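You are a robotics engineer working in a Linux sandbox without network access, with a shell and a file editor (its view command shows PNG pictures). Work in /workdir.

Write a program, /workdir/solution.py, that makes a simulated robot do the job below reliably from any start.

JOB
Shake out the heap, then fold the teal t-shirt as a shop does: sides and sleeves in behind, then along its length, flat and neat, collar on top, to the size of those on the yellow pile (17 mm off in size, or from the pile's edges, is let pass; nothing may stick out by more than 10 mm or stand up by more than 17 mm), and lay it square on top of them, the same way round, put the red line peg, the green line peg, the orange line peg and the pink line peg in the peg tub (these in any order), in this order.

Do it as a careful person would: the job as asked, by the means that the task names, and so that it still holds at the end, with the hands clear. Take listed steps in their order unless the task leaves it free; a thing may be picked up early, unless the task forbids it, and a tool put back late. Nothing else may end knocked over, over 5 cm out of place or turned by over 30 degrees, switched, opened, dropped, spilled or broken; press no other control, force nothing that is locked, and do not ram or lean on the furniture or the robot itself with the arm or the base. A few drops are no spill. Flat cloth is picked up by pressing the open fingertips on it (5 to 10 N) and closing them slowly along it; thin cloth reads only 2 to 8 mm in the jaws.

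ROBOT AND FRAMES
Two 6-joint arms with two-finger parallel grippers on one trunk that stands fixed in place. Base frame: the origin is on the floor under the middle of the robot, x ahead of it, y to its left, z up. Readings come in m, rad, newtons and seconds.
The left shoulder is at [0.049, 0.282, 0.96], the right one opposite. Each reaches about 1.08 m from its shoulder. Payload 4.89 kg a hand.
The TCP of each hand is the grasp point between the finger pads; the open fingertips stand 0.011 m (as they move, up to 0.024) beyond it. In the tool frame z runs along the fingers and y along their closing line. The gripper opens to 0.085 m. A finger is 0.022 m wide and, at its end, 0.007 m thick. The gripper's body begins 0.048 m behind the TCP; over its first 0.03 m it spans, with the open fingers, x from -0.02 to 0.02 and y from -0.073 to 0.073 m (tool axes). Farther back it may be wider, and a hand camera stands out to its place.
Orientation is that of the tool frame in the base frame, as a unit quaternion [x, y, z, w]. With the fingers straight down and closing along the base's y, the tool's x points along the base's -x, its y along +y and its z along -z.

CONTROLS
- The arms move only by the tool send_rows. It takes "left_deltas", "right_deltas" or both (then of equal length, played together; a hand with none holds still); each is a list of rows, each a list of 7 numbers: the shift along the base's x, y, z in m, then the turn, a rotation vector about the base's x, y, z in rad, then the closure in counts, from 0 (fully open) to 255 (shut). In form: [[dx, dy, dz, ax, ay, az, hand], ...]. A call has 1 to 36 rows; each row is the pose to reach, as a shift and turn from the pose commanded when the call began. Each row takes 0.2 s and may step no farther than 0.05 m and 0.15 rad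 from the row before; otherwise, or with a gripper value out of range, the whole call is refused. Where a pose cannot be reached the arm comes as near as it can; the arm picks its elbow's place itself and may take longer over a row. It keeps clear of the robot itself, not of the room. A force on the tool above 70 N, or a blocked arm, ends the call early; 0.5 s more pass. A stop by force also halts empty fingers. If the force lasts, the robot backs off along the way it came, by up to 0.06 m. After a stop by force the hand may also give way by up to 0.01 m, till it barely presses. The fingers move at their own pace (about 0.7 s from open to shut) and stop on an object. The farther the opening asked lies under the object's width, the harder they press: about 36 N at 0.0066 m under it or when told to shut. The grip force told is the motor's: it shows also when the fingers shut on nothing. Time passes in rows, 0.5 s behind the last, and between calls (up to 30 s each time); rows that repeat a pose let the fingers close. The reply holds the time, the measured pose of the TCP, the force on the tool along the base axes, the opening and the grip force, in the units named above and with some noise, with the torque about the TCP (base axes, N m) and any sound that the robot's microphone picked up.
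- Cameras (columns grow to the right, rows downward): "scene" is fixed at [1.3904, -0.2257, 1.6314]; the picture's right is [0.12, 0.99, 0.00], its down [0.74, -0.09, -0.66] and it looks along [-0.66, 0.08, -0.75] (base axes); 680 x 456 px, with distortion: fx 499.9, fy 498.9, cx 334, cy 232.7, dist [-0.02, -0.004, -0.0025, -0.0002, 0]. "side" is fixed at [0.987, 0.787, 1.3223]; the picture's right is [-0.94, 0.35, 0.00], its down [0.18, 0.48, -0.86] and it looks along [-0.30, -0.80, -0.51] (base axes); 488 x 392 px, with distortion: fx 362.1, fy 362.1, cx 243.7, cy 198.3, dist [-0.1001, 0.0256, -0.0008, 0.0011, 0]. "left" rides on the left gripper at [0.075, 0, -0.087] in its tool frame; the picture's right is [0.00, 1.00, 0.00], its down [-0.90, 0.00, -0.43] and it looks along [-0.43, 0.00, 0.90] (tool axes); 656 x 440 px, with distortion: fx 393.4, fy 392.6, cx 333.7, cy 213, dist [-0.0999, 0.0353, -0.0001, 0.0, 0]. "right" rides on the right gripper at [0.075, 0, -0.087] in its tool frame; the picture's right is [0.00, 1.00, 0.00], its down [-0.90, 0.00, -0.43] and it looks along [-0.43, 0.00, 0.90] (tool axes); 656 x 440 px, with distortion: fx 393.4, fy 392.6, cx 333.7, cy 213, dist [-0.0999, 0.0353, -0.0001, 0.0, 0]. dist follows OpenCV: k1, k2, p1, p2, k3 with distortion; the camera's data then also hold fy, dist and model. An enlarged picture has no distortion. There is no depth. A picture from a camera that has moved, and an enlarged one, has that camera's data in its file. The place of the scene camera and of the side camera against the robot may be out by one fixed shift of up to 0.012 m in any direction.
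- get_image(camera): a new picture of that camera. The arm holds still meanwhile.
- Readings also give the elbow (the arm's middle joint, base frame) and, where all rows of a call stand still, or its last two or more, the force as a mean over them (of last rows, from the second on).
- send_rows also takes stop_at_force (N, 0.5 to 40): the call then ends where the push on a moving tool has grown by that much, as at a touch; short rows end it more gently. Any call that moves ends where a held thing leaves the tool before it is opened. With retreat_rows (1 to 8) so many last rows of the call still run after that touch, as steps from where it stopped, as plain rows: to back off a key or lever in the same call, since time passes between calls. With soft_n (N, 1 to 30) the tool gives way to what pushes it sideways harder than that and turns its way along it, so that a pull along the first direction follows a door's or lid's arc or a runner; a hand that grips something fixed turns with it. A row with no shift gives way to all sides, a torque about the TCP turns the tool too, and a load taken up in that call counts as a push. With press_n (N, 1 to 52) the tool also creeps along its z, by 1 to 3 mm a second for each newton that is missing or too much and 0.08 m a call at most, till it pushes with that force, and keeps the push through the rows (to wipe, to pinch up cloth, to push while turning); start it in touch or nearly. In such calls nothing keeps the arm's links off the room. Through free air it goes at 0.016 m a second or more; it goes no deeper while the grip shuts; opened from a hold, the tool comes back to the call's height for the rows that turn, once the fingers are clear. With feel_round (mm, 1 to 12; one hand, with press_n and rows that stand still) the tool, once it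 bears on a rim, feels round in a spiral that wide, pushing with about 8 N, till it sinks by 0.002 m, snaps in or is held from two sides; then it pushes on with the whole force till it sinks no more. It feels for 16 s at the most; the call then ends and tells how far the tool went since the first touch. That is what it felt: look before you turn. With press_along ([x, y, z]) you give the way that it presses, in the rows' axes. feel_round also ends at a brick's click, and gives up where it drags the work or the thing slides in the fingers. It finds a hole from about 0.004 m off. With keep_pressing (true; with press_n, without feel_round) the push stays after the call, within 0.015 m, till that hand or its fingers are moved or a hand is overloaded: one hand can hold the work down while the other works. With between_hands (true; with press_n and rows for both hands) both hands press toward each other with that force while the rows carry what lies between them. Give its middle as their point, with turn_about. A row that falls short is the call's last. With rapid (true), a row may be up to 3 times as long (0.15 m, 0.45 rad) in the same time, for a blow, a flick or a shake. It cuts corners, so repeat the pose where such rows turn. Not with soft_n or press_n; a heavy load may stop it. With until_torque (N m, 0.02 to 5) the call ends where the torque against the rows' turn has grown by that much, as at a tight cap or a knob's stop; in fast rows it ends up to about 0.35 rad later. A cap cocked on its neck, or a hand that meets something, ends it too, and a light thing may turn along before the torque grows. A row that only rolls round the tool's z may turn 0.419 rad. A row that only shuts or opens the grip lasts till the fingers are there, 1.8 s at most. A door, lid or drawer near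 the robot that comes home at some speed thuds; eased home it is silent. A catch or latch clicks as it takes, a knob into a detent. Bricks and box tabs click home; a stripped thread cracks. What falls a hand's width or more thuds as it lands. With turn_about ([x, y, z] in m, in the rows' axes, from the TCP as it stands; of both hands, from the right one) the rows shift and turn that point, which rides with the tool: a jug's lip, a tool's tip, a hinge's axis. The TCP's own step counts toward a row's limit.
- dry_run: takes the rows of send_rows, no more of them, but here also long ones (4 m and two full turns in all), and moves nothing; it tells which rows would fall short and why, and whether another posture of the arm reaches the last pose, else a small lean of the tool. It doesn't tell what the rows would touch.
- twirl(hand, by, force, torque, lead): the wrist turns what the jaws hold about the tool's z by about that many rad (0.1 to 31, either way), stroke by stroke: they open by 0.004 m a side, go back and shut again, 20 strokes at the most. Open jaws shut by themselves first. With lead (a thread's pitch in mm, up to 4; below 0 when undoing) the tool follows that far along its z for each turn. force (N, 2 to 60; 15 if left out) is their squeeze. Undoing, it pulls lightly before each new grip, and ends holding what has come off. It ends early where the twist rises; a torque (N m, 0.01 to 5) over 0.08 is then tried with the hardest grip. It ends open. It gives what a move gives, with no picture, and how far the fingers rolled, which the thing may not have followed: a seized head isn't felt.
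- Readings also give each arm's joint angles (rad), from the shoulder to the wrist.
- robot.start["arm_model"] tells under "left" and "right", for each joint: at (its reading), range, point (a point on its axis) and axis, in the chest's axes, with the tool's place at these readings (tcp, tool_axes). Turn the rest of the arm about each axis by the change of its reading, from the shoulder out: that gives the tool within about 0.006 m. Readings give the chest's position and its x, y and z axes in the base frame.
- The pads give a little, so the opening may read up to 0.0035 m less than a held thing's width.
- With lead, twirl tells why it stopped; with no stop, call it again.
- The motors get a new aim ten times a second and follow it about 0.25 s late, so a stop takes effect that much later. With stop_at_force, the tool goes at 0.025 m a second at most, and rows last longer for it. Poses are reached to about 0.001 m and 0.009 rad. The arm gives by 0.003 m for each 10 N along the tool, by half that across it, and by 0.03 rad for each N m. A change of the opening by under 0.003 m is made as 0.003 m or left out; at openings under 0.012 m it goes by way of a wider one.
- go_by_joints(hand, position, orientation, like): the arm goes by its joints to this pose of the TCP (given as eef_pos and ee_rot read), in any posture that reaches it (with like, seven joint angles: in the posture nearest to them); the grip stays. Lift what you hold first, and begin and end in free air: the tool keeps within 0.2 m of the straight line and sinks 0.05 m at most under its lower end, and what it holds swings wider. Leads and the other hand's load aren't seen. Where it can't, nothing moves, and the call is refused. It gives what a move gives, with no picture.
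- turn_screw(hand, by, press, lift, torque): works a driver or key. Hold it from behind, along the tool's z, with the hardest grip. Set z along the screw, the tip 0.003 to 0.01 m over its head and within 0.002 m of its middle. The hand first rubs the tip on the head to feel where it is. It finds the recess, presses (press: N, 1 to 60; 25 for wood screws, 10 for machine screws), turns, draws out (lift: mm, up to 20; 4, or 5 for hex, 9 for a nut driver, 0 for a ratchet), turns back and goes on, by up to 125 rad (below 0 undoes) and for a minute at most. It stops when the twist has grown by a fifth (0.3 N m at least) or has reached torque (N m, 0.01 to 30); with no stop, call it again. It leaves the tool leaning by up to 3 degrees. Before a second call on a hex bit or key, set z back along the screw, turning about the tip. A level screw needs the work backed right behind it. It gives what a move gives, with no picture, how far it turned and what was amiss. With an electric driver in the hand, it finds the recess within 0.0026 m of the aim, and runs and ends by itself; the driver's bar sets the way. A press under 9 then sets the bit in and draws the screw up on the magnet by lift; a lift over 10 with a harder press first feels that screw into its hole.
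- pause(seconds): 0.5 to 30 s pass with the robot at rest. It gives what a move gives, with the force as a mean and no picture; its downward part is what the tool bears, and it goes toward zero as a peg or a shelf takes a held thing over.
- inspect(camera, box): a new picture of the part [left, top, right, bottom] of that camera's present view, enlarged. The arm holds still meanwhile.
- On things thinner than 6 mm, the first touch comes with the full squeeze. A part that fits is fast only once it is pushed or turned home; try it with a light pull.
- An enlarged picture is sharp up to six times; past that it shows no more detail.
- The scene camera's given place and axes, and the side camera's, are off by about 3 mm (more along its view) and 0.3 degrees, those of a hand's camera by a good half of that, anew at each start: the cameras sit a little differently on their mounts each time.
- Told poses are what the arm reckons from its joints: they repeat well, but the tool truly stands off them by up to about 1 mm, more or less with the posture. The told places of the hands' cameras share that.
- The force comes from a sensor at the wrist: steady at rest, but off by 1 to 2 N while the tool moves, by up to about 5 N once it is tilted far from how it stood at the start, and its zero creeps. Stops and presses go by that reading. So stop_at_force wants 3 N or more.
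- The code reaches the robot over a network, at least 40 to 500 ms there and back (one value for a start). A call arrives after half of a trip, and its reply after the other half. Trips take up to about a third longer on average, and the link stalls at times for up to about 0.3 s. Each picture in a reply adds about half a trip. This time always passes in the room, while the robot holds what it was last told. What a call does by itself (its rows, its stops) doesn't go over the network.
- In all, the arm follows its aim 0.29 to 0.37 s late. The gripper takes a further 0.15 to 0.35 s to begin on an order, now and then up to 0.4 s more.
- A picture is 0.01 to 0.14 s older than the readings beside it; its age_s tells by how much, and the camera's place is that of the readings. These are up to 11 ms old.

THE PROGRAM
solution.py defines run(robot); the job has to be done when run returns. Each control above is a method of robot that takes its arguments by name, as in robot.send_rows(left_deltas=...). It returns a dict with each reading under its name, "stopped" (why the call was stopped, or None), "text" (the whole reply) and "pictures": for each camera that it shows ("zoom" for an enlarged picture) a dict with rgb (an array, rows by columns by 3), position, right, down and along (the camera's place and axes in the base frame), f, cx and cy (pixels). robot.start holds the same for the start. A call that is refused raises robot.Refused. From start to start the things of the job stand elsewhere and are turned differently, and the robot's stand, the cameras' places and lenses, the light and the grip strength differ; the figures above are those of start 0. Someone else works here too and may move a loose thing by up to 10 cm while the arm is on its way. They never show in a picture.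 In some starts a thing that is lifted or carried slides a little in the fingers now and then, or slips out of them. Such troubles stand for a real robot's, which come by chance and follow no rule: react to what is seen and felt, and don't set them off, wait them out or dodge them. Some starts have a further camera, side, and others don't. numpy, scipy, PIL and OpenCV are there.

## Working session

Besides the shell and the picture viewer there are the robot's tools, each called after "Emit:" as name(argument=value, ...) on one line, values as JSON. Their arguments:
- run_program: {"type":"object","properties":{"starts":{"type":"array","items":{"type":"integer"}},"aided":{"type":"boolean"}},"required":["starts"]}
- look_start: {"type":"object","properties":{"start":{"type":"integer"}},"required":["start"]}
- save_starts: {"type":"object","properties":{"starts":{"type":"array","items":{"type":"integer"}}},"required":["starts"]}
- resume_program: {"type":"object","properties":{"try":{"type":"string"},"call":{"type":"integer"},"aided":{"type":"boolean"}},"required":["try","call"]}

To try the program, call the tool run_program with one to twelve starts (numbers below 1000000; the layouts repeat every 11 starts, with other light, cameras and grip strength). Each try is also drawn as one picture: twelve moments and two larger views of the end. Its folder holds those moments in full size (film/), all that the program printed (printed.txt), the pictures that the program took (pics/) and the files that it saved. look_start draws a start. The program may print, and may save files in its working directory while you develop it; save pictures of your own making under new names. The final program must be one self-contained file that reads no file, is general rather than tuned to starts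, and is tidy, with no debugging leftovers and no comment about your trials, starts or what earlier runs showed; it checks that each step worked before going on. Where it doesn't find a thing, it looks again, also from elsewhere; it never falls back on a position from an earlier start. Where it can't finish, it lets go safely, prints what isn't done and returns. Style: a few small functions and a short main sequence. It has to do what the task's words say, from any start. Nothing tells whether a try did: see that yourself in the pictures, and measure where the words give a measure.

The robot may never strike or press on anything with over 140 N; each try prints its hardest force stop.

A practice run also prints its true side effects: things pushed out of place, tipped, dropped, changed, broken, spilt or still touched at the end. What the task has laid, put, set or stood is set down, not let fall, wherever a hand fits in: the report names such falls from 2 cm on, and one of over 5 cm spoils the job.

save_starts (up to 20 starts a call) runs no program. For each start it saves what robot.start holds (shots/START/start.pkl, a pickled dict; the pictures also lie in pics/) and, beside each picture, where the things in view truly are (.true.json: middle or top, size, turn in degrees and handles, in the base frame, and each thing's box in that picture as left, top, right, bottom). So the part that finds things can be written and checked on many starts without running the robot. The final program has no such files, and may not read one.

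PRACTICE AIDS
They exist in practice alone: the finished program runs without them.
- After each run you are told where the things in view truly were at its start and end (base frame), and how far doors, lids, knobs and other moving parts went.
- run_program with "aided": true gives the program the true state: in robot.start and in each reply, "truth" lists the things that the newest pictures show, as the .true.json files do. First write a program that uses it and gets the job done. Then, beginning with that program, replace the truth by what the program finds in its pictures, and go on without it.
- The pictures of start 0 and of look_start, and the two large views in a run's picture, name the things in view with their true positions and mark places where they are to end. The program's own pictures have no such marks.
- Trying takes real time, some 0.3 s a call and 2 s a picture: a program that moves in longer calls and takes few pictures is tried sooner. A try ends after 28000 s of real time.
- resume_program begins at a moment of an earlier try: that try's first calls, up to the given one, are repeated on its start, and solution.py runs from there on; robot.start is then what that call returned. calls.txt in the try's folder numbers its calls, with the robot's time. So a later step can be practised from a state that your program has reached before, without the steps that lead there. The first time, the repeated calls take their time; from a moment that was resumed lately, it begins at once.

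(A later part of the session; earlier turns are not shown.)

View /workdir/v/a.png

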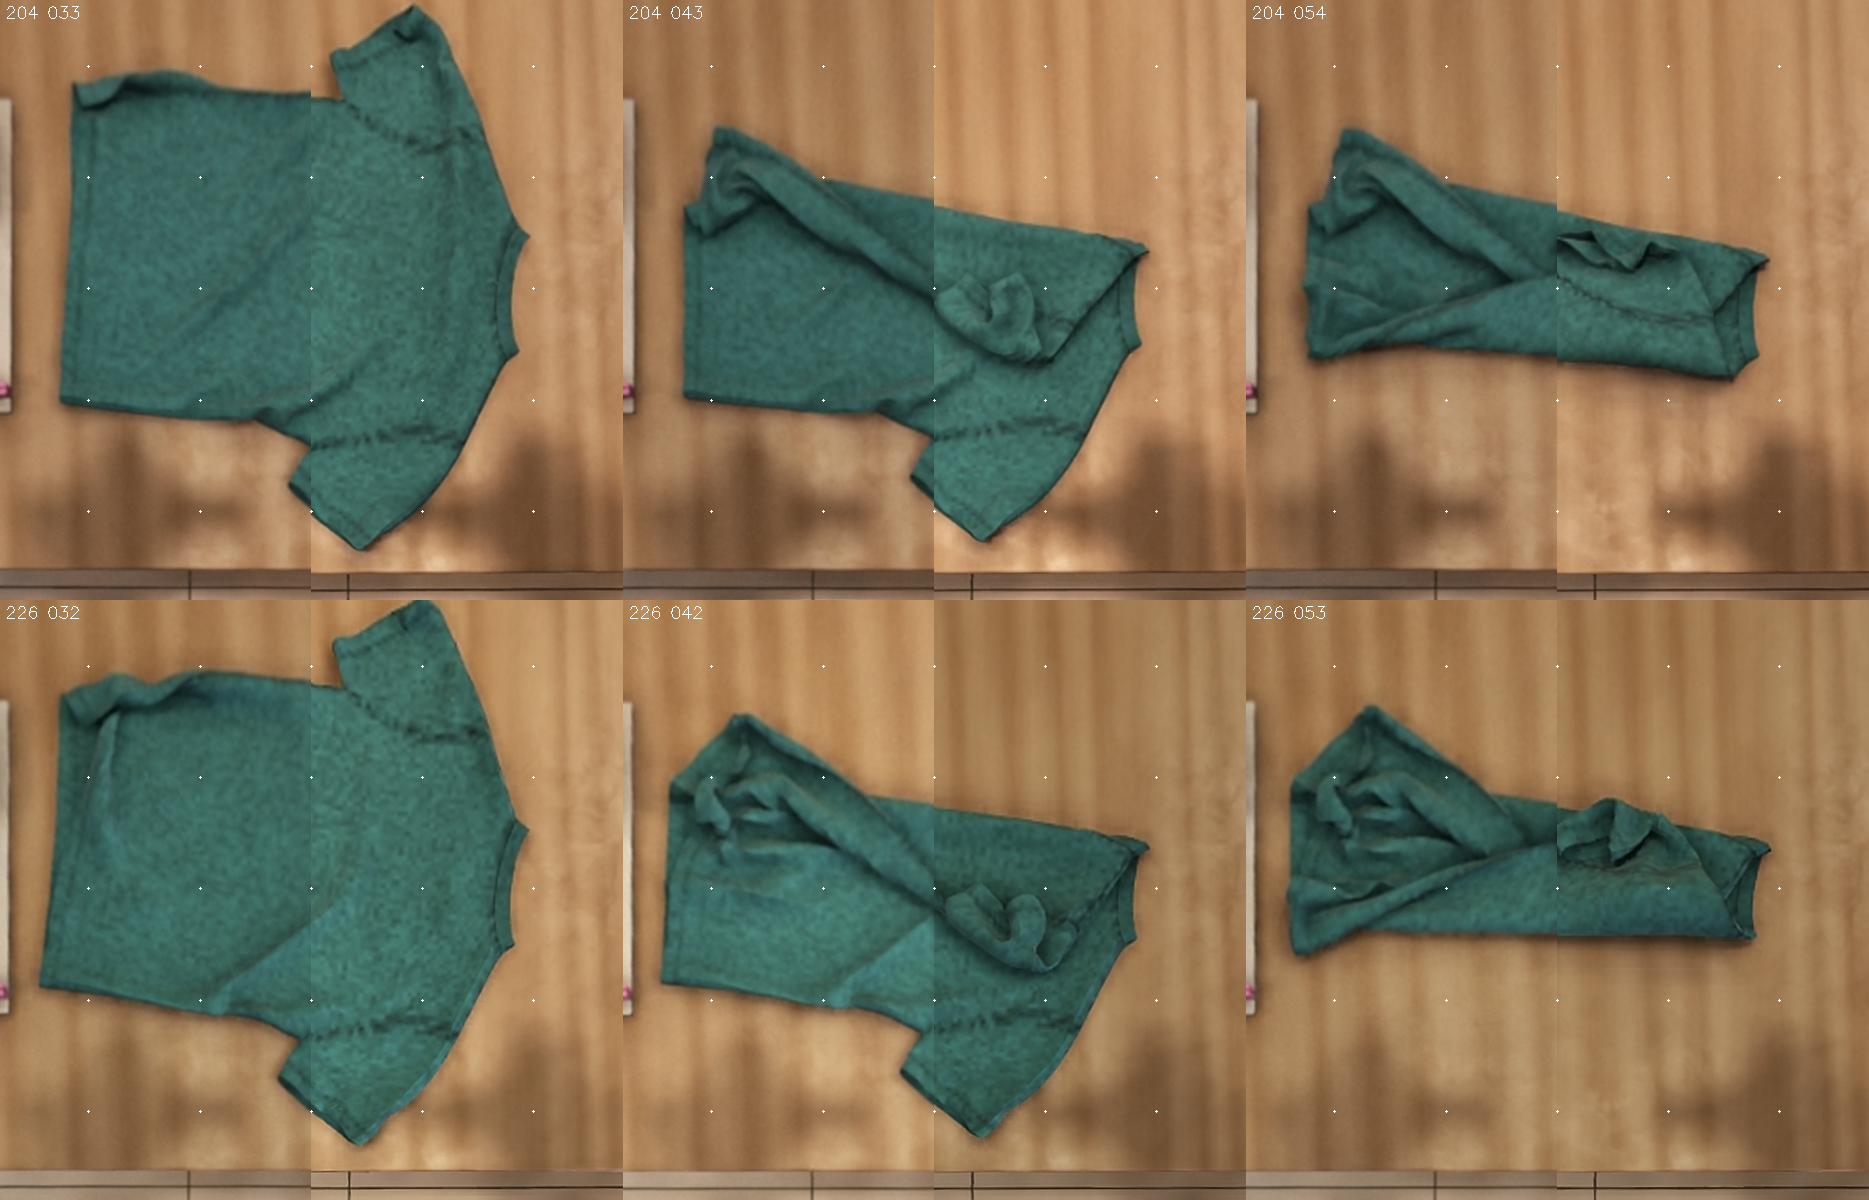

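```bash
cd /workdir; ls; cat dev/b2.py
```

```text
dev
log.txt
pics
runs
shots
solution.py
start0
v
"""pose = [x,y,z (closed fingertips), yaw, lean x, lean y (deg), opening]"""
import time, os, itertools, numpy as np, cv2
from scipy.spatial.transform import Rotation as Rot
from lib import log,startno
SIDE={'left':1,'right':-1}
T=0.74; TIP=0.024; UP=np.array([0,0,1.])
DOWN=Rot.from_quat([0,1,0,0])
def az(d): return np.degrees(np.arctan2(d[1],d[0]))
def wrap(a,m=180): return (a+m/2)%m-m/2
def unit(d): d=np.array(d,float); return d/np.linalg.norm(d)
def dirv(a): return np.array([np.cos(np.radians(a)),np.sin(np.radians(a))])
def pose(xy,z,yaw=0,lean=(0,0),w=0.0): return np.array([*xy[:2],z,yaw,*lean,w],float)
def rotation(q): return Rot.from_rotvec([q[5],-q[4],0],degrees=True)*Rot.from_euler('z',q[3],degrees=True)*DOWN
def tcp(q): return q[:3]-TIP*rotation(q).as_matrix()[:,2]
def sink(q):
    """how far the lowest finger corner lies under the pose's point"""
    M=rotation(q).as_matrix(); w=q[6]
    return 0.013*(w/0.085)**2.7*M[2,2]+abs(M[2,1])*(w/2+0.004)+abs(M[2,0])*0.011
def arm(h,q):
    """balls (x,y,z,r) along the arm, and its strain: over 0 where the pose is out of reach"""
    s=SIDE[h]; M=rotation(q).as_matrix(); x,y,z=M.T; p=q[:3]-TIP*z; B=np.array([0.06,0.42*s,0.96])
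    W=p-0.2417*z; w=W-B; a=np.arctan2(w[1],w[0])+s*np.arcsin(0.128/np.hypot(*w[:2]))
    e=np.array([np.cos(a),np.sin(a),0]); n=np.array([-e[1],e[0],0]); u=unit(np.cross(z,n))
    J=W-0.0997*u; F=J-((J-B)@n)*n; d=np.linalg.norm(F-B)
    el=np.arcsin((F-B)[2]/d)+np.arccos(min(1,(0.425**2+d*d-0.392**2)/(0.85*d)))
    E=B+0.425*(np.cos(el)*e+np.sin(el)*UP)
    parts=[(B-s*0.138*n,E-s*0.138*n,0.06,6),(E,F,0.052,10),(F,J,0.052,4),(J,W+0.02*u,0.052,4),(W-0.03*z,p-0.1*z,0.048,6),(p-0.07*z+0.045*y,p-0.07*z-0.045*y,0.024,4),(p-0.09*z,p-0.095*z+0.075*x,0.027,3)]
    balls=np.vstack([np.c_[np.linspace(a,b,k),np.full(k,r)] for a,b,r,k in parts])
    strain=max(d-0.803,(x@u-np.cos(np.radians(14))),T+0.008-(balls[-13:,2]-balls[-13:,3]).min())
    return balls,strain
def gap(A,B): return (np.linalg.norm(A[:,None,:3]-B[None,:,:3],axis=2)-A[:,None,3]-B[None,:,3]).min()
def heading(h,xy): return az([xy[0]-0.06,xy[1]-0.42*SIDE[h]])+8*SIDE[h]
def choose(paths,closing,like=None,clear=0.03):
    """paths {hand:[xyz..]}, closing {hand:[azimuths allowed]} -> {hand:[poses]}, leaning as little as reach and the other arm allow"""
    tilts=np.arange(-64,65,8); opts={}
    for h,pts in paths.items():
        opts[h]=[]; mid=heading(h,np.mean(pts,0))
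        for (k,c),side in itertools.product(enumerate(closing[h]),(-90,90)):
            yaw=mid+wrap(c+side-mid,360); steps=[]
            for p in pts:
                qs=[pose(p,p[2],yaw,t*dirv(yaw)) for t in tilts]; A=[arm(h,q) for q in qs]
                cost=np.abs(tilts)**1.5+[(a[1]>0)*(1e3+1e5*a[1]) for a in A]; keep=np.argsort(cost)[:7]
                steps.append([(cost[i],qs[i],A[i][0]) for i in keep])
            opts[h].append((30*k+0.5*abs(yaw-(like[h] if like else mid)),steps))
    def rate(c): return sum(o[0] for o in c)+(2e4*max(0,clear-gap(c[0][2],c[1][2])) if len(c)>1 else 0)
    best=[]
    for combo in itertools.product(*opts.values()):
        picks=[min(itertools.product(*step),key=rate) for step in zip(*[o[1] for o in combo])]
        best.append((sum(o[0] for o in combo)+np.mean([rate(c) for c in picks]),picks))
    cost,picks=min(best,key=lambda b:b[0])
    return {h:np.array([c[i][1] for c in picks]) for i,h in enumerate(opts)},cost
def reach(h,xy,z,yaw=0,toward=None,least=0,w=0.0):
    if toward is None: toward=heading(h,xy)-8*SIDE[h]
    qs=[pose(xy,z,yaw,t*dirv(toward),w) for t in range(least,91,3)]
    for q in qs:
        if arm(h,q)[1]<=0: return q
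    q=min(qs,key=lambda q:arm(h,q)[1]); log('UNREACHABLE',h,np.round(q,3),arm(h,q)[1]); return q
class Bot:
    def __init__(s,robot):
        s.r=robot; s.last=robot.start; s.w={h:(robot.start[h+'_width'] if robot.start[h+'_width']>0.015 else 0) for h in SIDE}; s.truth=robot.start.get('truth'); s.mode=0
    def q(s,h):
        R=Rot.from_quat(s.last[h+'_ee_rot']); z=R.as_matrix()[:,2]; p=s.last[h+'_eef_pos']+TIP*z
        lean=np.degrees(np.arccos(np.clip(-z[2],-1,1)))*dirv(az(z))
        x=(Rot.from_rotvec([-lean[1],lean[0],0],degrees=True)*R).as_matrix()[:,0]; mid=heading(h,p)
        return pose(p,p[2],mid+wrap(az(-x)-mid,360),lean,s.w[h])
    def send(s,**k):
        t=time.time(); t0=s.last['t']; L=s.last=s.r.send_rows(**k); s.n=getattr(s,'n',0)+1
        f=lambda h:f"{np.round(s.q(h)[:3],3)} {np.round(s.q(h)[3:6])} w={L[h+'_width']:.4f} F={L[h+'_contact_force']}"
        log(f"[t={L['t']:.1f} dt={L['t']-t0:.1f} real={time.time()-t:.1f}] L {f('left')} R {f('right')} stop={str(L['stopped'])[:60]}")
        return L
    def rows(s,h,qs):
        q0=s.q(h); p0=tcp(q0); r0=rotation(q0).inv()
        return [[*map(float,tcp(q)-p0),*map(float,(rotation(q)*r0).as_rotvec()),int(round(255*(1-min(q[6],0.085)/0.085)))] for q in qs]
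    def move(s,*ways,step=0.048,turn=8.0,**k):
        """ways: {hand:pose}; a hand left out keeps its pose; 'n' least rows, 'step'"""
        hands=[h for h in SIDE if any(h in w for w in ways)]; cur={h:s.q(h) for h in hands}; out={h:[] for h in hands}
        for w in ways:
            nx={h:w.get(h,cur[h]) for h in hands}; n=w.get('n',1)
            for h in hands:
                d=nx[h]-cur[h]; a=np.hypot(d[3],np.hypot(d[4],d[5]))*1.03
                n=max(n,int(np.ceil(a/turn)),int(np.ceil((np.linalg.norm(d[:3])+TIP*np.radians(np.hypot(d[4],d[5])))/w.get('step',step))))
            for h in hands: out[h]+=list(np.linspace(cur[h],nx[h],n+1)[1:])
            cur=nx
        N=len(out[hands[0]]); per=int(np.ceil(N/np.ceil(N/36)))
        g=[gap(*[arm(h,out[h][i] if h in out else s.q(h))[0] for h in SIDE]) for i in range(N)]
        if min(g)<0.01: log('CLOSE',np.round(min(g),3),int(np.argmin(g)),N)
        for i in range(0,N,per):
            a={h+'_deltas':s.rows(h,out[h][i:i+per]) for h in hands}
            for h in hands: s.w[h]=out[h][i:i+per][-1][6]
            L=s.send(**a,**k)
            if L['stopped']: return False
        e=max(np.linalg.norm(s.q(h)[:3]-cur[h][:3]) for h in hands)
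        if e>0.006: log('SHORT',round(e,3))
        return True
    def by(s,hands,d=(0,0,0),w=None):
        o={}
        for h in hands:
            q=s.q(h); q[:3]+=d[h] if isinstance(d,dict) else d
            if w is not None: q[6]=w
            o[h]=q
        return o
    def pic(s,cam):
        L=s.r.get_image(camera=cam); s.truth=L.get('truth'); log('pic',cam,{k:v for k,v in (s.shirt() or {}).items() if k not in('name','box')}); return L['pictures'][cam]
    def shirt(s):
        for t in s.truth or []:
            if t['name'].startswith('teal'): return t
    def close(s,hands,force=7):
        a={}; n=[3,4,1][s.mode]; e=[0.0003,0.0013,0][s.mode]
        for h in hands:
            q=s.q(h); x=dirv(q[3]); g=255*(1-q[6]/0.085)
            a[h+'_deltas']=[[*map(float,x*e*(i if s.mode==0 else (i>0)*(-1)**i)),0,0,0,0,int(g+(255-g)*i/n)] for i in range(n+1)]; s.w[h]=0
        log('PINCH',s.mode); s.send(**a,press_n=force,press_along=[0,0,-1])
    def shake(s,hands,d,n=3):
        d=np.array(d); rows=[[*map(float,d*k),0,0,0,255] for k in [1,-1]*n+[0,0]]
        s.send(**{h+'_deltas':rows for h in hands},rapid=True)
```

```bash
cd /workdir; cat dev/ops3.py; cat solution.py; cat dev/geo.py; cat dev/tops.py; cat dev/sum.sh; cat dev/fake.py; cat /tmp/t/f1.py; cat dev/lib.py | head -40
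```

```text
from b2 import *
def lift(q,dz,w=None):
    q=q.copy(); q[2]+=dz
    if w is not None: q[6]=w
    return q
def grab(b,Q,w=0.04,z=T+0.002,high=0.06):
    Q={h:lift(q,0,w) for h,q in Q.items()}
    for q in Q.values(): q[2]=z+sink(q)
    apart={h:lift(q,high+0.04)+np.array([0,SIDE[h]*0.06*(len(Q)>1),0,0,0,0,0]) for h,q in Q.items()}
    b.move(apart,{h:lift(q,high*0.7) for h,q in Q.items()},{h:lift(q,0.01) for h,q in Q.items()},Q)
    b.close(list(Q))
def plan(paths,closing,like=None):
    o,c=choose(paths,closing,like=like)
    log('PLAN',round(c),{h:(round(v[0][3]),[round(q[4:6]@dirv(q[3])) for q in v]) for h,v in o.items()}); return o
def pinch(b,spots,closing,**k):
    o=plan({h:[[*p,T+0.004]] for h,p in spots.items()},closing,like=k.pop('like',None))
    grab(b,{h:o[h][0] for h in spots},**k)
def release(b,hands,w=0.028,d=(0,0,0.004)):
    b.move({**b.by(hands,d,w),'n':2})
def home(b,yc):
    up=b.by(SIDE); out={}
    for h,q in up.items():
        q[2]=max(q[2],0.83); out[h]=q.copy(); out[h][:3]=[min(q[0],0.8),yc+SIDE[h]*max(0.16,SIDE[h]*(q[1]-yc)),max(q[2],0.9)]; out[h][6]=0.085
    b.move(up,out,{h:pose([0.63,yc+0.125*s],1.196,w=0.085) for h,s in SIDE.items()})
    b.pic('left'); b.pic('right'); return b.shirt()
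def K2(S): return np.array(S['own_corners'])[:,:2],np.array(S['centre'])[:2]
def pair(x,y,z,w,yaws,ang=0,least=0,toward=0):
    v=dirv(90+ang); o={}
    for h,s in SIDE.items():
        p=np.array([x,y])+s*v*w/2; o[h]=reach(h,p,z,yaws[h]+ang,toward=0.5*(heading(h,p)-8*s),least=least)
    return o
def diagonal(b,yc,m):
    K,c=K2(b.shirt()); d=unit(c-K[3]); p=K[3]+d*0.005
    q=reach('right',p,T+0.004,az(d)-90,w=0.042)
    b.move({'right':lift(q,0.15),'left':pose([0.5,0.5],1.03,w=0.085)},{'right':lift(q,0.012)},{'right':q})
    b.close(['right'])
    at=lambda x,y,z:{'right':reach('right',[x,y],z)}
    top=b.by(['right'],[-0.05,0,0.23])
    if m>0:
        b.move(top,at(0.78,-0.15,1.2),at(0.78,yc+0.1,1.2),{**at(0.78,yc+0.1,1.18),'n':3},at(0.78,yc+0.05,1.08),at(0.78,yc-0.25,0.83))
        b.pic('scene'); K,c=K2(b.shirt())
        pinch(b,{'left':K[1]+0.008*unit(c-K[1])},{'left':[az(c-K[1])]})
    else:
        b.move(top,at(0.8,yc-0.25,1.23),at(0.84,yc-0.14,1.23),{**at(0.83,yc-0.12,1.18),'n':4},at(0.78,yc-0.05,1.08),at(0.66,yc+0.14,0.83),at(0.63,yc+0.17,0.755))
        release(b,['right'],0.04); K,c=K2(home(b,yc))
        pinch(b,{h:k+0.006*unit(c-k) for h,k in(('left',K[3]),('right',K[1]))},{'left':[az(c-K[3])],'right':[az(c-K[1])]})
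    Y={h:0 for h in SIDE}
    b.move(pair(0.73,yc,0.98,0.3,Y),pair(0.68,yc,1.1,0.37,Y))
    for w in (0.39,0.41,0.43,0.45,0.47,0.49):
        b.move(pair(0.68,yc,1.1,w,Y)); L=b.last
        if L['right_contact_force'][1]-L['left_contact_force'][1]>3.5: break
    b.move(*[pair(x,yc,z,w,Y) for x,z in((0.56,1.06),(0.58,0.93),(0.7,0.83),(0.88,0.78),(0.90,0.75))])
    release(b,SIDE); return home(b,yc)
def sidehold(b,yc,m,sh,inset=0.012,ang=10,x1=0.99,over=True):
    K,c=K2(b.shirt()); t=unit(K[1]-K[2]); d=np.array([-t[1],t[0]]); d*=np.sign(d@(c-K[1]))
    sl,hm=('right','left') if m>0 else ('left','right')
    P={sl:K[2]+inset*d+0.01*t,hm:K[1]+inset*d-0.012*t}; W=np.linalg.norm(P[sl]-P[hm])+0.006; log('W',W)
    pinch(b,P,{h:[az(d)] for h in P},w=0.036,like={h:az(d)-90*s for h,s in SIDE.items()})
    Y={h:b.q(h)[3]-az(d) for h in SIDE}; mid=(P[sl]+P[hm])/2+d*0.05
    b.move(b.by(SIDE,[*(d*0.02),0.1]),pair(*mid,1.0,W,Y,az(d)*0.6),pair(0.68,yc,1.22,W,Y),pair(0.56,yc,1.24,W,Y))
    if sh: b.shake(SIDE,sh)
    b.pic('scene'); y=yc+m*0.04
    ways=[(0.51,1.15),(0.51,0.93),(0.65,0.83),(x1-0.03,0.785),(x1,0.755)] if over else [(0.56,1.18),(0.62,1.1),(0.85,0.87),(x1-0.03,0.785),(x1,0.755)]
    b.move(*[pair(x,y,z,W,Y,ang*m*(x>0.7)) for x,z in ways])
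    release(b,SIDE,d=(0.003,0,0.006)); return home(b,yc)
def frame(S):
    K=np.array(S['own_corners'])[:,:2]; n=np.array(S['neck'])[:2]
    a=unit((K[0]+K[1])/2-n); l=np.array([a[1],-a[0]]); return n-0.008*a,a,l*np.sign(l[0])
def fold(b,spots,line,n,closing,w=0.035,rise=0.7,top=1,z=T+0.002,drop=0.012):
    def at(xy,u):
        r=(line-xy)@n; t=np.pi*u
        return np.array([*(xy+n*r*(1-np.cos(t))),T+0.003+min(top,rise*r*np.sin(t))+drop*u])
    P=list(spots.values()); spots=min((dict(zip(SIDE,P)),dict(zip(SIDE,P[::-1]))),key=lambda S:choose({h:[at(p,u) for u in(0,0.5,1)] for h,p in S.items()},{h:closing for h in S})[1])
    o=plan({h:[at(p,u) for u in np.arange(5)/4] for h,p in spots.items()},{h:closing for h in spots})
    grab(b,{h:o[h][0] for h in spots},w,z)
    ways=[]
    for u in np.arange(1,9)/8:
        d={h:np.r_[at(p,u),(o[h][int(u*4)]+o[h][int(np.ceil(u*4))])[3:]/2] for h,p in spots.items()}
        for q in d.values(): q[2]+=sink(q)
        ways.append(d)
    b.move(*ways,step=0.04)
    release(b,list(spots),0.022,[*(n*0.006),0.005])
    b.move(b.by(spots,[*(n*0.015),0.04]))
def side(b,yc,s,cl,**k):
    o,a,l=b.F; l=l*s; K,c=K2(b.shirt())
    tip=K[2:][np.argmax(K[2:]@l)]-0.02*l+0.01*a; cor=K[:2][np.argmax(K[:2]@l)]-0.014*a-0.012*l
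    sp=dict(zip(('right','left'),sorted((tip,cor),key=lambda p:p[1])))
    fold(b,sp,o+l*0.09,-l,[az(l),az(a)] if cl else [az(a)],**k)
    return home(b,yc)
def ends(b,m,al,lat=0.072):
    o,a,l=b.F; far,near=('right','left') if m>0 else ('left','right')
    return {far:o+a*al+l*lat,near:o+a*al-l*lat}
def hemfold(b,yc,m):
    o,a,l=b.F; K,c=K2(b.shirt()); L=((K[0]+K[1])/2-o)@a; log('L',L)
    fold(b,ends(b,m,L-0.013),o+a*(L+0.035)/2,-a,[az(l)],w=0.04,z=T+0.004,drop=0.018)
    return home(b,yc)
def collarfold(b,yc,m,**k):
    o,a,l=b.F
    fold(b,ends(b,m,0.036,0.075),o+a*0.222,a,[az(l)],w=0.04,z=T+0.004,drop=0.018,**k)
    return home(b,yc)
PILE=np.array([0.706,-0.416]); PA=8; PZ=0.782
def onpile(b,Y,W,s,z):
    c=PILE+dirv(PA)*s; o={}
    for h,k in SIDE.items():
        p=c+dirv(PA+90)*k*W/2; o[h]=reach(h,p,z,Y[h]+PA)
    return o
def pick(b,m,al,d,z):
    """pinch the two corners at 'al'; d: way from the held edge to the free one"""
    o,a,l=b.F; P=ends(b,m,al,0.078); pinch(b,P,{h:[az(l)] for h in P},w=0.045,z=z,like={h:90*m for h in P})
    ang=az(P['left']-P['right'])-90; ang=wrap(ang,360)
    return {h:b.q(h)[3]-ang for h in SIDE},ang,(P['left']+P['right'])/2,0.156
def turnup(b,Y,ang,c,W,d,hgt,yc):
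    def at(c,z,k):
        o=pair(*c,z,W,Y,ang*k)
        for h in o: o[h][4:6]=b.q(h)[4:6]*k+o[h][4:6]*(1-k)
        return o
    e=c+d*min(hgt,0.23)*0.6
    return [at(c+d*0.02,0.82,1),at(e,T+hgt+0.03,1),at((e+[0.72,yc])/2,T+hgt+0.05,0.5),at([0.72,yc-0.1],PZ+hgt+0.03,0)]
def final(b):
    b.move(b.by(SIDE,[-0.02,0,0.06]),{'left':pose([0.55,0.2],1.1,w=0.085),'right':pose(PILE-[0.05,0.03],1.0,w=0.085)},{'right':pose(PILE-[0.06,0],1.08,w=0.085)})
    b.pic('right'); b.pic('scene')
def uhold(b,yc,m):
    o,a,l=b.F; Y,ang,c,W=pick(b,m,0.046,a,T+0.007)
    b.move(*turnup(b,Y,ang,c,W,a,0.19,yc),onpile(b,Y,W,-0.125,PZ+0.21)); b.pic('scene')
    b.move(*[onpile(b,Y,W,s,PZ+z) for s,z in((-0.11,0.18),(-0.02,0.11),(0.05,0.05),(0.07,0.02))],step=0.035)
    release(b,SIDE,d=(0.004,0,0.005)); final(b)
def slay(b,yc,m):
    o,a,l=b.F; Y,ang,c,W=pick(b,m,0.036,a,T+0.004)
    # the front must face the robot
    b.move(*turnup(b,Y,ang,c,W,a,0.40,yc),onpile(b,Y,W,0.06,PZ+0.41)); b.pic('scene')
    b.move(*[onpile(b,Y,W,s,PZ+z) for s,z in((0.04,0.37),(-0.11,0.21),(-0.11,0.19),(-0.02,0.12),(0.05,0.05),(0.075,0.02))],step=0.035)
    release(b,SIDE,d=(0.004,0,0.005)); final(b)
def yhold(b,yc,m):
    o,a,l=b.F; C=np.array(b.shirt()['corners'])[:,:2]; al=np.sort((C-o)@a)[:2].mean()+0.016
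    Y,ang,c,W=pick(b,m,al,a,T+0.007)
    b.move(*turnup(b,Y,ang,c,W,a,0.22,yc),onpile(b,Y,W,0.115,PZ+0.235)); b.pic('scene')
    b.move(*[onpile(b,Y,W,s,PZ+z) for s,z in((0.105,0.20),(-0.02,0.09),(-0.085,0.035),(-0.10,0.012))],step=0.035)
    release(b,SIDE,d=(0,0,0.005)); final(b)
import sys,os
sys.path.insert(0,'/workdir/dev')
from ops3 import *
def run(robot):
    v=startno()//11-16
    b=Bot(robot); yc=0.0; m=[1,-1][v%2]; b.mode=[0,1,2,1][v//2%4]
    diagonal(b,yc,m)
    S=sidehold(b,yc,m,[[0,0,0.06],None][v//4%2],over=v%3>0)
    b.F=frame(S); cl=v//2%2
    side(b,yc,1,cl); side(b,yc,-1,cl)
    k=v%4 if v<4 else (v+1)%4
    if k==0: hemfold(b,yc,m); uhold(b,yc,m)
    if k==1: collarfold(b,yc,m); yhold(b,yc,m)
    if k==2: collarfold(b,yc,m,top=0.035); yhold(b,yc,m)
    if k==3: slay(b,yc,m)
import numpy as np, cv2
def project(p,P):
    P=np.asarray(P,float); d=P-p['position']
    z=d@p['along']; x=d@p['right']/z; y=d@p['down']/z
    k=p.get('dist'); 
    if k is not None:
        r2=x*x+y*y; s=1+k[0]*r2+k[1]*r2*r2+k[4]*r2**3
        x,y=x*s+2*k[2]*x*y+k[3]*(r2+2*x*x), y*s+k[2]*(r2+2*y*y)+2*k[3]*x*y
    return np.stack([x*p['f']+p['cx'],y*p.get('fy',p['f'])+p['cy']],-1)
def ortho(p,z=0.74,x0=0.4,x1=1.5,y0=-0.8,y1=0.9,res=0.002):
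    xs=np.arange(x1,x0,-res); ys=np.arange(y1,y0,-res)
    X,Y=np.meshgrid(xs,ys,indexing='ij')
    uv=project(p,np.stack([X,Y,np.full_like(X,z)],-1)).astype(np.float32)
    return cv2.remap(p['rgb'][...,::-1].copy(),uv[...,0],uv[...,1],cv2.INTER_CUBIC)
def grid(im,x0=0.4,x1=1.5,y0=-0.8,y1=0.9,res=0.002,step=0.1):
    for x in np.arange(np.ceil(x0/step)*step,x1,step):
        r=int((x1-x)/res); cv2.line(im,(0,r),(im.shape[1],r),(255,255,255),1); cv2.putText(im,f'{x:.2f}',(2,r-2),0,0.4,(0,0,255),1)
    for y in np.arange(np.ceil(y0/step)*step,y1,step):
        c=int((y1-y)/res); cv2.line(im,(c,0),(c,im.shape[0]),(255,255,255),1); cv2.putText(im,f'{y:.2f}',(c+2,12),0,0.4,(0,0,255),1)
    return im
import json
def load(path):
    p=json.load(open(path[:-4]+'.json'))
    for k in('position','right','down','along','dist'):
        if k in p: p[k]=np.array(p[k])
    p['rgb']=cv2.imread(path)[...,::-1].copy(); return p
def top(path,z=0.745,box=(0.5,1.1,-0.3,0.4),res=0.001,g=True,step=0.05):
    p=load(path) if isinstance(path,str) else path
    im=ortho(p,z,*box,res)
    if g:
        im=cv2.addWeighted(im,0.75,grid(im.copy(),*box,res,step),0.25,0)
        x0,x1,y0,y1=box
        for x in np.arange(np.ceil(x0/step)*step,x1,step): cv2.putText(im,f'{x:.2f}',(2,int((x1-x)/res)-2),0,0.4,(0,0,255),1)
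        for y in np.arange(np.ceil(y0/step)*step,y1,step): cv2.putText(im,f'{y:.2f}',(int((y1-y)/res)+2,12),0,0.4,(0,0,255),1)
    return im
import sys,glob,os; sys.path.insert(0,'/workdir/dev')
from geo import *; from mont import *
# usage: tops.py res first last runs... : fused top views first..last (python slice) of each run, one row a run
res=float(sys.argv[1]); sl=slice(*[None if a=='-' else int(a) for a in sys.argv[2:4]]); rows=[]
YC=float(os.environ.get('YC',0))
def both(f):
    box=(0.52,1.06,YC-0.28,YC+0.28); im=top(f,res=res,box=box,step=0.1,g=False)
    n=int(f.split('/')[-1][:3]); g=f[:-12]+f'{n+1:03d}_right.png'
    if os.path.exists(g):
        r=top(g,res=res,box=box,step=0.1,g=False); k=im.shape[1]//2; im[:,k:]=r[:,k:]
    for x in np.arange(0.6,1.05,0.1):
        for y in np.arange(-0.2,0.21,0.1): cv2.circle(im,(int((YC+0.28-y-YC)/res),int((1.06-x)/res)),1,(255,255,255),-1)
    return im
for d in sys.argv[4:]:
    fs=[f for f in sorted(glob.glob(f'/workdir/runs/{d}/pics/*left.png')) if '/000_' not in f][sl]
    rows.append([(both(f),d.split('start')[-1]+' '+f.split('/')[-1][:3]) for f in fs])
n=max(map(len,rows)); A=[x for r in rows for x in r+[(np.zeros((5,5,3),np.uint8),'')]*(n-len(r))]
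cols=n*int(os.environ.get('K',1))
mont([a[0] for a in A],cols,'/workdir/v/a.png',1,[a[1] for a in A])
#!/bin/bash
for d in "$@"; do echo $d $(grep -E '^pic left' $d/log.txt | sed -E "s/.*'top_z': ([0-9.]+).*'lies_open': ([0-9.]+).*/\1\/\2/" | tr '\n' ' '); grep -A1 '^PINCH' $d/log.txt | grep -v '^--' | sed -E 's/PINCH /m/; s/.*dt=([0-9.]+).*w=0\.0([0-9]+).*w=0\.0([0-9]+).*/\1s \2,\3 |/' | tr '\n' ' '; echo; grep -E 'SHORT|UNREACH|CLOSE|stop=[^N]' $d/log.txt | sed -E 's/ real.*stop=/ /' | cut -c1-90; done
"""kinematic stand-in for the robot, to catch slips in the code before a real try"""
import numpy as np
from scipy.spatial.transform import Rotation as Rot
class Fake:
    class Refused(Exception): pass
    def __init__(s,truths):
        s.S={'t':0.0,'stopped':None,'left_eef_pos':[0.5,0.25,1.05],'right_eef_pos':[0.52,-0.2,1.03]}
        for h in('left','right'): s.S.update({h+'_ee_rot':[0,1,0,0],h+'_width':0.085,h+'_contact_force':[0,0,0]})
        s.T=truths; s.start={**s.S,'truth':[s.T.pop(0)]}; s.cur=s.start['truth']
    def send_rows(s,**k):
        lim=3 if k.get('rapid') else 1
        for h in('left','right'):
            r=k.get(h+'_deltas')
            if r is None: continue
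            r=np.array(r); assert 1<=len(r)<=36; p=np.vstack([np.zeros(6),r[:,:6]]); R=Rot.from_rotvec(p[:,3:])
            assert np.linalg.norm(np.diff(p[:,:3],axis=0),axis=1).max()<=0.05*lim,'step'
            assert (R[1:]*R[:-1].inv()).magnitude().max()<=0.15*lim,'turn'
            assert r[:,6].min()>=0 and r[:,6].max()<=255
            s.S[h+'_eef_pos']=list(s.S[h+'_eef_pos']+r[-1,:3]); s.S[h+'_ee_rot']=list((R[-1]*Rot.from_quat(s.S[h+'_ee_rot'])).as_quat()); s.S[h+'_width']=max(0.004,0.085*(1-r[-1,6]/255)); n=len(r)
        s.S['t']+=0.2*n+0.7; return dict(s.S)
    def get_image(s,camera):
        if camera!='right' and s.T: s.cur=[s.T.pop(0)]
        return {**s.S,'truth':s.cur,'pictures':{camera:None}}
import sys,os,ast,re
sys.path[:0]=['/workdir/dev','/workdir']
from fake import *; import ops3,solution,lib
from b2 import *
def tr(d,cam,i): 
    L=[l for l in open(f'/workdir/runs/{d}/log.txt') if l.startswith('pic '+cam)]; return {'name':'teal',**ast.literal_eval(L[i][len(cam)+5:])}
heap={'name':'teal','centre':[0.965,-0.367,0.77],'own_corners':[[0.995,-0.441,0.741],[0.964,-0.375,0.741],[1.043,-0.289,0.741],[0.91,-0.444,0.741]]}
for v in range(8):
    m=[1,-1][v%2]; a=dirv(m*82); l=np.array([a[1],-a[0]]); o=np.array([0.79,0])-0.215*a
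    P=lambda x,y:[*(o+l*x+a*y),0.74]
    flat={'name':'teal','centre':P(0,0.2),'neck':P(0,0.008),'own_corners':[P(.155,.43),P(-.155,.43),P(.245,.11),P(-.245,.11)],'corners':[P(.09,.215),P(-.09,.215),P(.09,.44),P(-.09,.44)]}
    T0=[heap]+([tr('006_start72','scene',0),tr('006_start72','left',0)] if m>0 else [tr('007_start94','left',0),tr('007_start94','left',1)])+[flat]*9
    solution.startno=lambda:11*(16+v); log('=====',v); f=Fake(T0)
    try: solution.run(f)
    except Exception as e:
        import traceback; traceback.print_exc()
    log('T',f.S['t'])
import time, os, pickle, numpy as np, cv2
from scipy.spatial.transform import Rotation as Rot, Slerp
DOWN=Rot.from_quat([0,1,0,0])
def ori(yaw=0,tilt=0,toward=0):
    """fingers down, turned by yaw (deg) about z, then leaned so the fingers point 'toward' (deg) by tilt"""
    a=np.radians(toward)
    return Rot.from_rotvec(np.radians(tilt)*np.array([np.sin(a),-np.cos(a),0]))*Rot.from_euler('z',yaw,degrees=True)*DOWN
_f=None
def log(*a):
    global _f
    if _f is None: _f=open('log.txt','a')
    print(*a,file=_f,flush=True)
SIDE={'left':1,'right':-1}
def stretch(h,p,R):
    '''shoulder to wrist distance for this pose'''
    z=R.as_matrix()[:,2]; W=np.array(p,float)-0.2417*z-[0.06,0.42*SIDE[h],0.96]
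    r=np.hypot(*W[:2]); a=np.arctan2(W[1],W[0])+SIDE[h]*np.arcsin(0.128/r)
    e=np.array([np.cos(a),np.sin(a),0]); n=np.array([-np.sin(a),np.cos(a),0])
    u=np.cross(z,n); u/=np.linalg.norm(u)
    J=W-0.0997*u
    return np.hypot(J@e,J[2])
def lean(h,p,yaw=0,toward=None,lim=0.80,least=0):
    if toward is None: toward=np.degrees(np.arctan2(p[1]-0.42*SIDE[h],p[0]-0.06))
    for t in range(least,91,2):
        R=ori(yaw,t,toward)
        if stretch(h,p,R)<lim: return R
    log('UNREACHABLE',h,p)
    return min((ori(yaw,t,toward) for t in range(0,91,2)),key=lambda R:stretch(h,p,R))
def startno(): return int(os.getcwd().split('start')[-1].split('_')[0])
class Bot:
    def __init__(s,robot,grip=None):
        s.r=robot; s.last=robot.start; s.grip=grip or {h:(0 if robot.start[h+'_width']>0.03 else 255) for h in('left','right')}; s.t0=time.time()
    def pos(s,h): return np.array(s.last[h+'_eef_pos'])
    def rot(s,h): return Rot.from_quat(s.last[h+'_ee_rot'])
    def send(s,**k):
        t=time.time(); t0=s.last['t']
        s.last=s.r.send_rows(**k)
        L=s.last
        log(f"[t={L['t']:.1f} dt={L['t']-t0:.1f} real={time.time()-t:.1f}] L {np.round(L['left_eef_pos'],3)} w={L['left_width']:.4f} F={L['left_contact_force']} R {np.round(L['right_eef_pos'],3)} w={L['right_width']:.4f} F={L['right_contact_force']} stop={str(L['stopped'])[:60]}")
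        return L
```

```bash
cd /workdir; ls runs | tail -12; python3 dev/tops.py 0.002 0 5 008_start176 008_start198 008_start220 2>&1 | tail -3; ls runs/008_start176 runs/008_start176/pics; head -c 1500 runs/008_start176/calls.txt
```

```text
007_start149
007_start160
007_start171
007_start94
008_start182
008_start193
008_start204
008_start215
008_start226
008_start237
008_start248
008_start259
  File "/workdir/dev/mont.py", line 4, in mont
    h=max(i.shape[0] for i in ims); w=max(i.shape[1] for i in ims)
ValueError: max() iterable argument is emptyls: cannot access 'runs/008_start176': No such file or directory
ls: cannot access 'runs/008_start176/pics': No such file or directory
head: cannot open 'runs/008_start176/calls.txt' for reading: No such file or directory
```

View /workdir/start0/pics/000_scene.png

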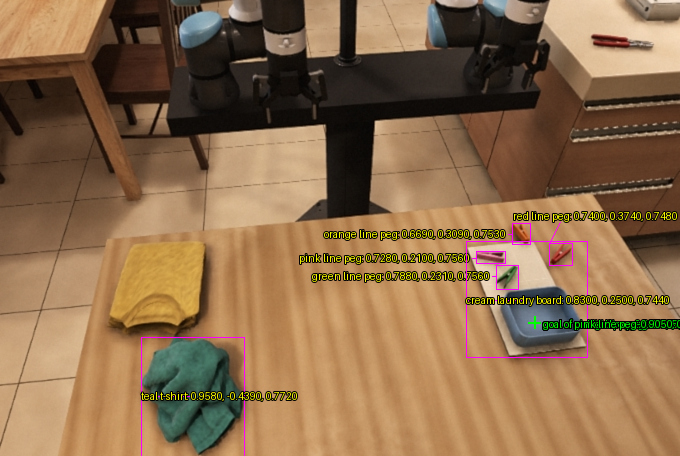

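```bash
cd /workdir; python3 dev/tops.py 0.0018 0 5 008_start182 008_start204 008_start226 008_start248 2>&1 | tail -3; ls runs/008_start182 runs/008_start182/pics; head -c 2500 runs/008_start182/calls.txt
```

```text
runs/008_start182:
calls.txt
film
film.png
log.txt
pics
printed.txt
solution.py

runs/008_start182/pics:
000_left.json
000_left.png
000_right.json
000_right.png
000_scene.json
000_scene.png
000_side.json
000_side.png
006_scene.json
006_scene.png
018_left.json
018_left.png
019_right.json
019_right.png
027_scene.json
027_scene.png
033_left.json
033_left.png
034_right.json
034_right.png
043_left.json
043_left.png
044_right.json
044_right.png
054_left.json
054_left.png
055_right.json
055_right.png
065_left.json
065_left.png
066_right.json
066_right.png
071_scene.json
071_scene.png
076_right.json
076_right.png
077_scene.json
077_scene.png
1 3.8 s send_rows
2 11.3 s send_rows
3 18.9 s send_rows
4 19.0 s get_image
5 23.0 s send_rows
6 30.6 s send_rows
7 34.0 s send_rows
8 35.8 s send_rows
9 36.7 s send_rows
10 40.5 s send_rows
11 42.2 s send_rows
12 45.6 s send_rows
13 45.8 s get_image
14 46.0 s get_image
15 51.7 s send_rows
16 59.4 s send_rows
17 64.4 s send_rows
18 67.1 s send_rows
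19 67.2 s get_image
20 72.5 s send_rows
21 74.2 s send_rows
22 79.2 s send_rows
23 79.3 s get_image
24 79.5 s get_image
25 83.8 s send_rows
26 91.5 s send_rows
27 94.5 s send_rows
28 96.3 s send_rows
29 98.1 s send_rows
30 102.1 s send_rows
31 102.2 s get_image
32 102.4 s get_image
33 106.0 s send_rows
34 113.4 s send_rows
35 117.1 s send_rows
36 119.7 s send_rows
37 120.7 s send_rows
38 124.0 s send_rows
39 124.2 s get_image
40 124.3 s get_image
41 128.6 s send_rows
42 136.1 s send_rows
43 140.1 s send_rows
44 141.9 s send_rows
45 142.8 s send_rows
46 147.8 s send_rows
47 147.9 s get_image
48 148.1 s get_image
49 151.9 s send_rows
50 160.1 s send_rows
51 162.2 s send_rows
52 162.4 s get_image
53 168.3 s send_rows
54 170.1 s send_rows
55 174.3 s send_rows
56 174.4 s get_image
57 174.6 s get_image
```

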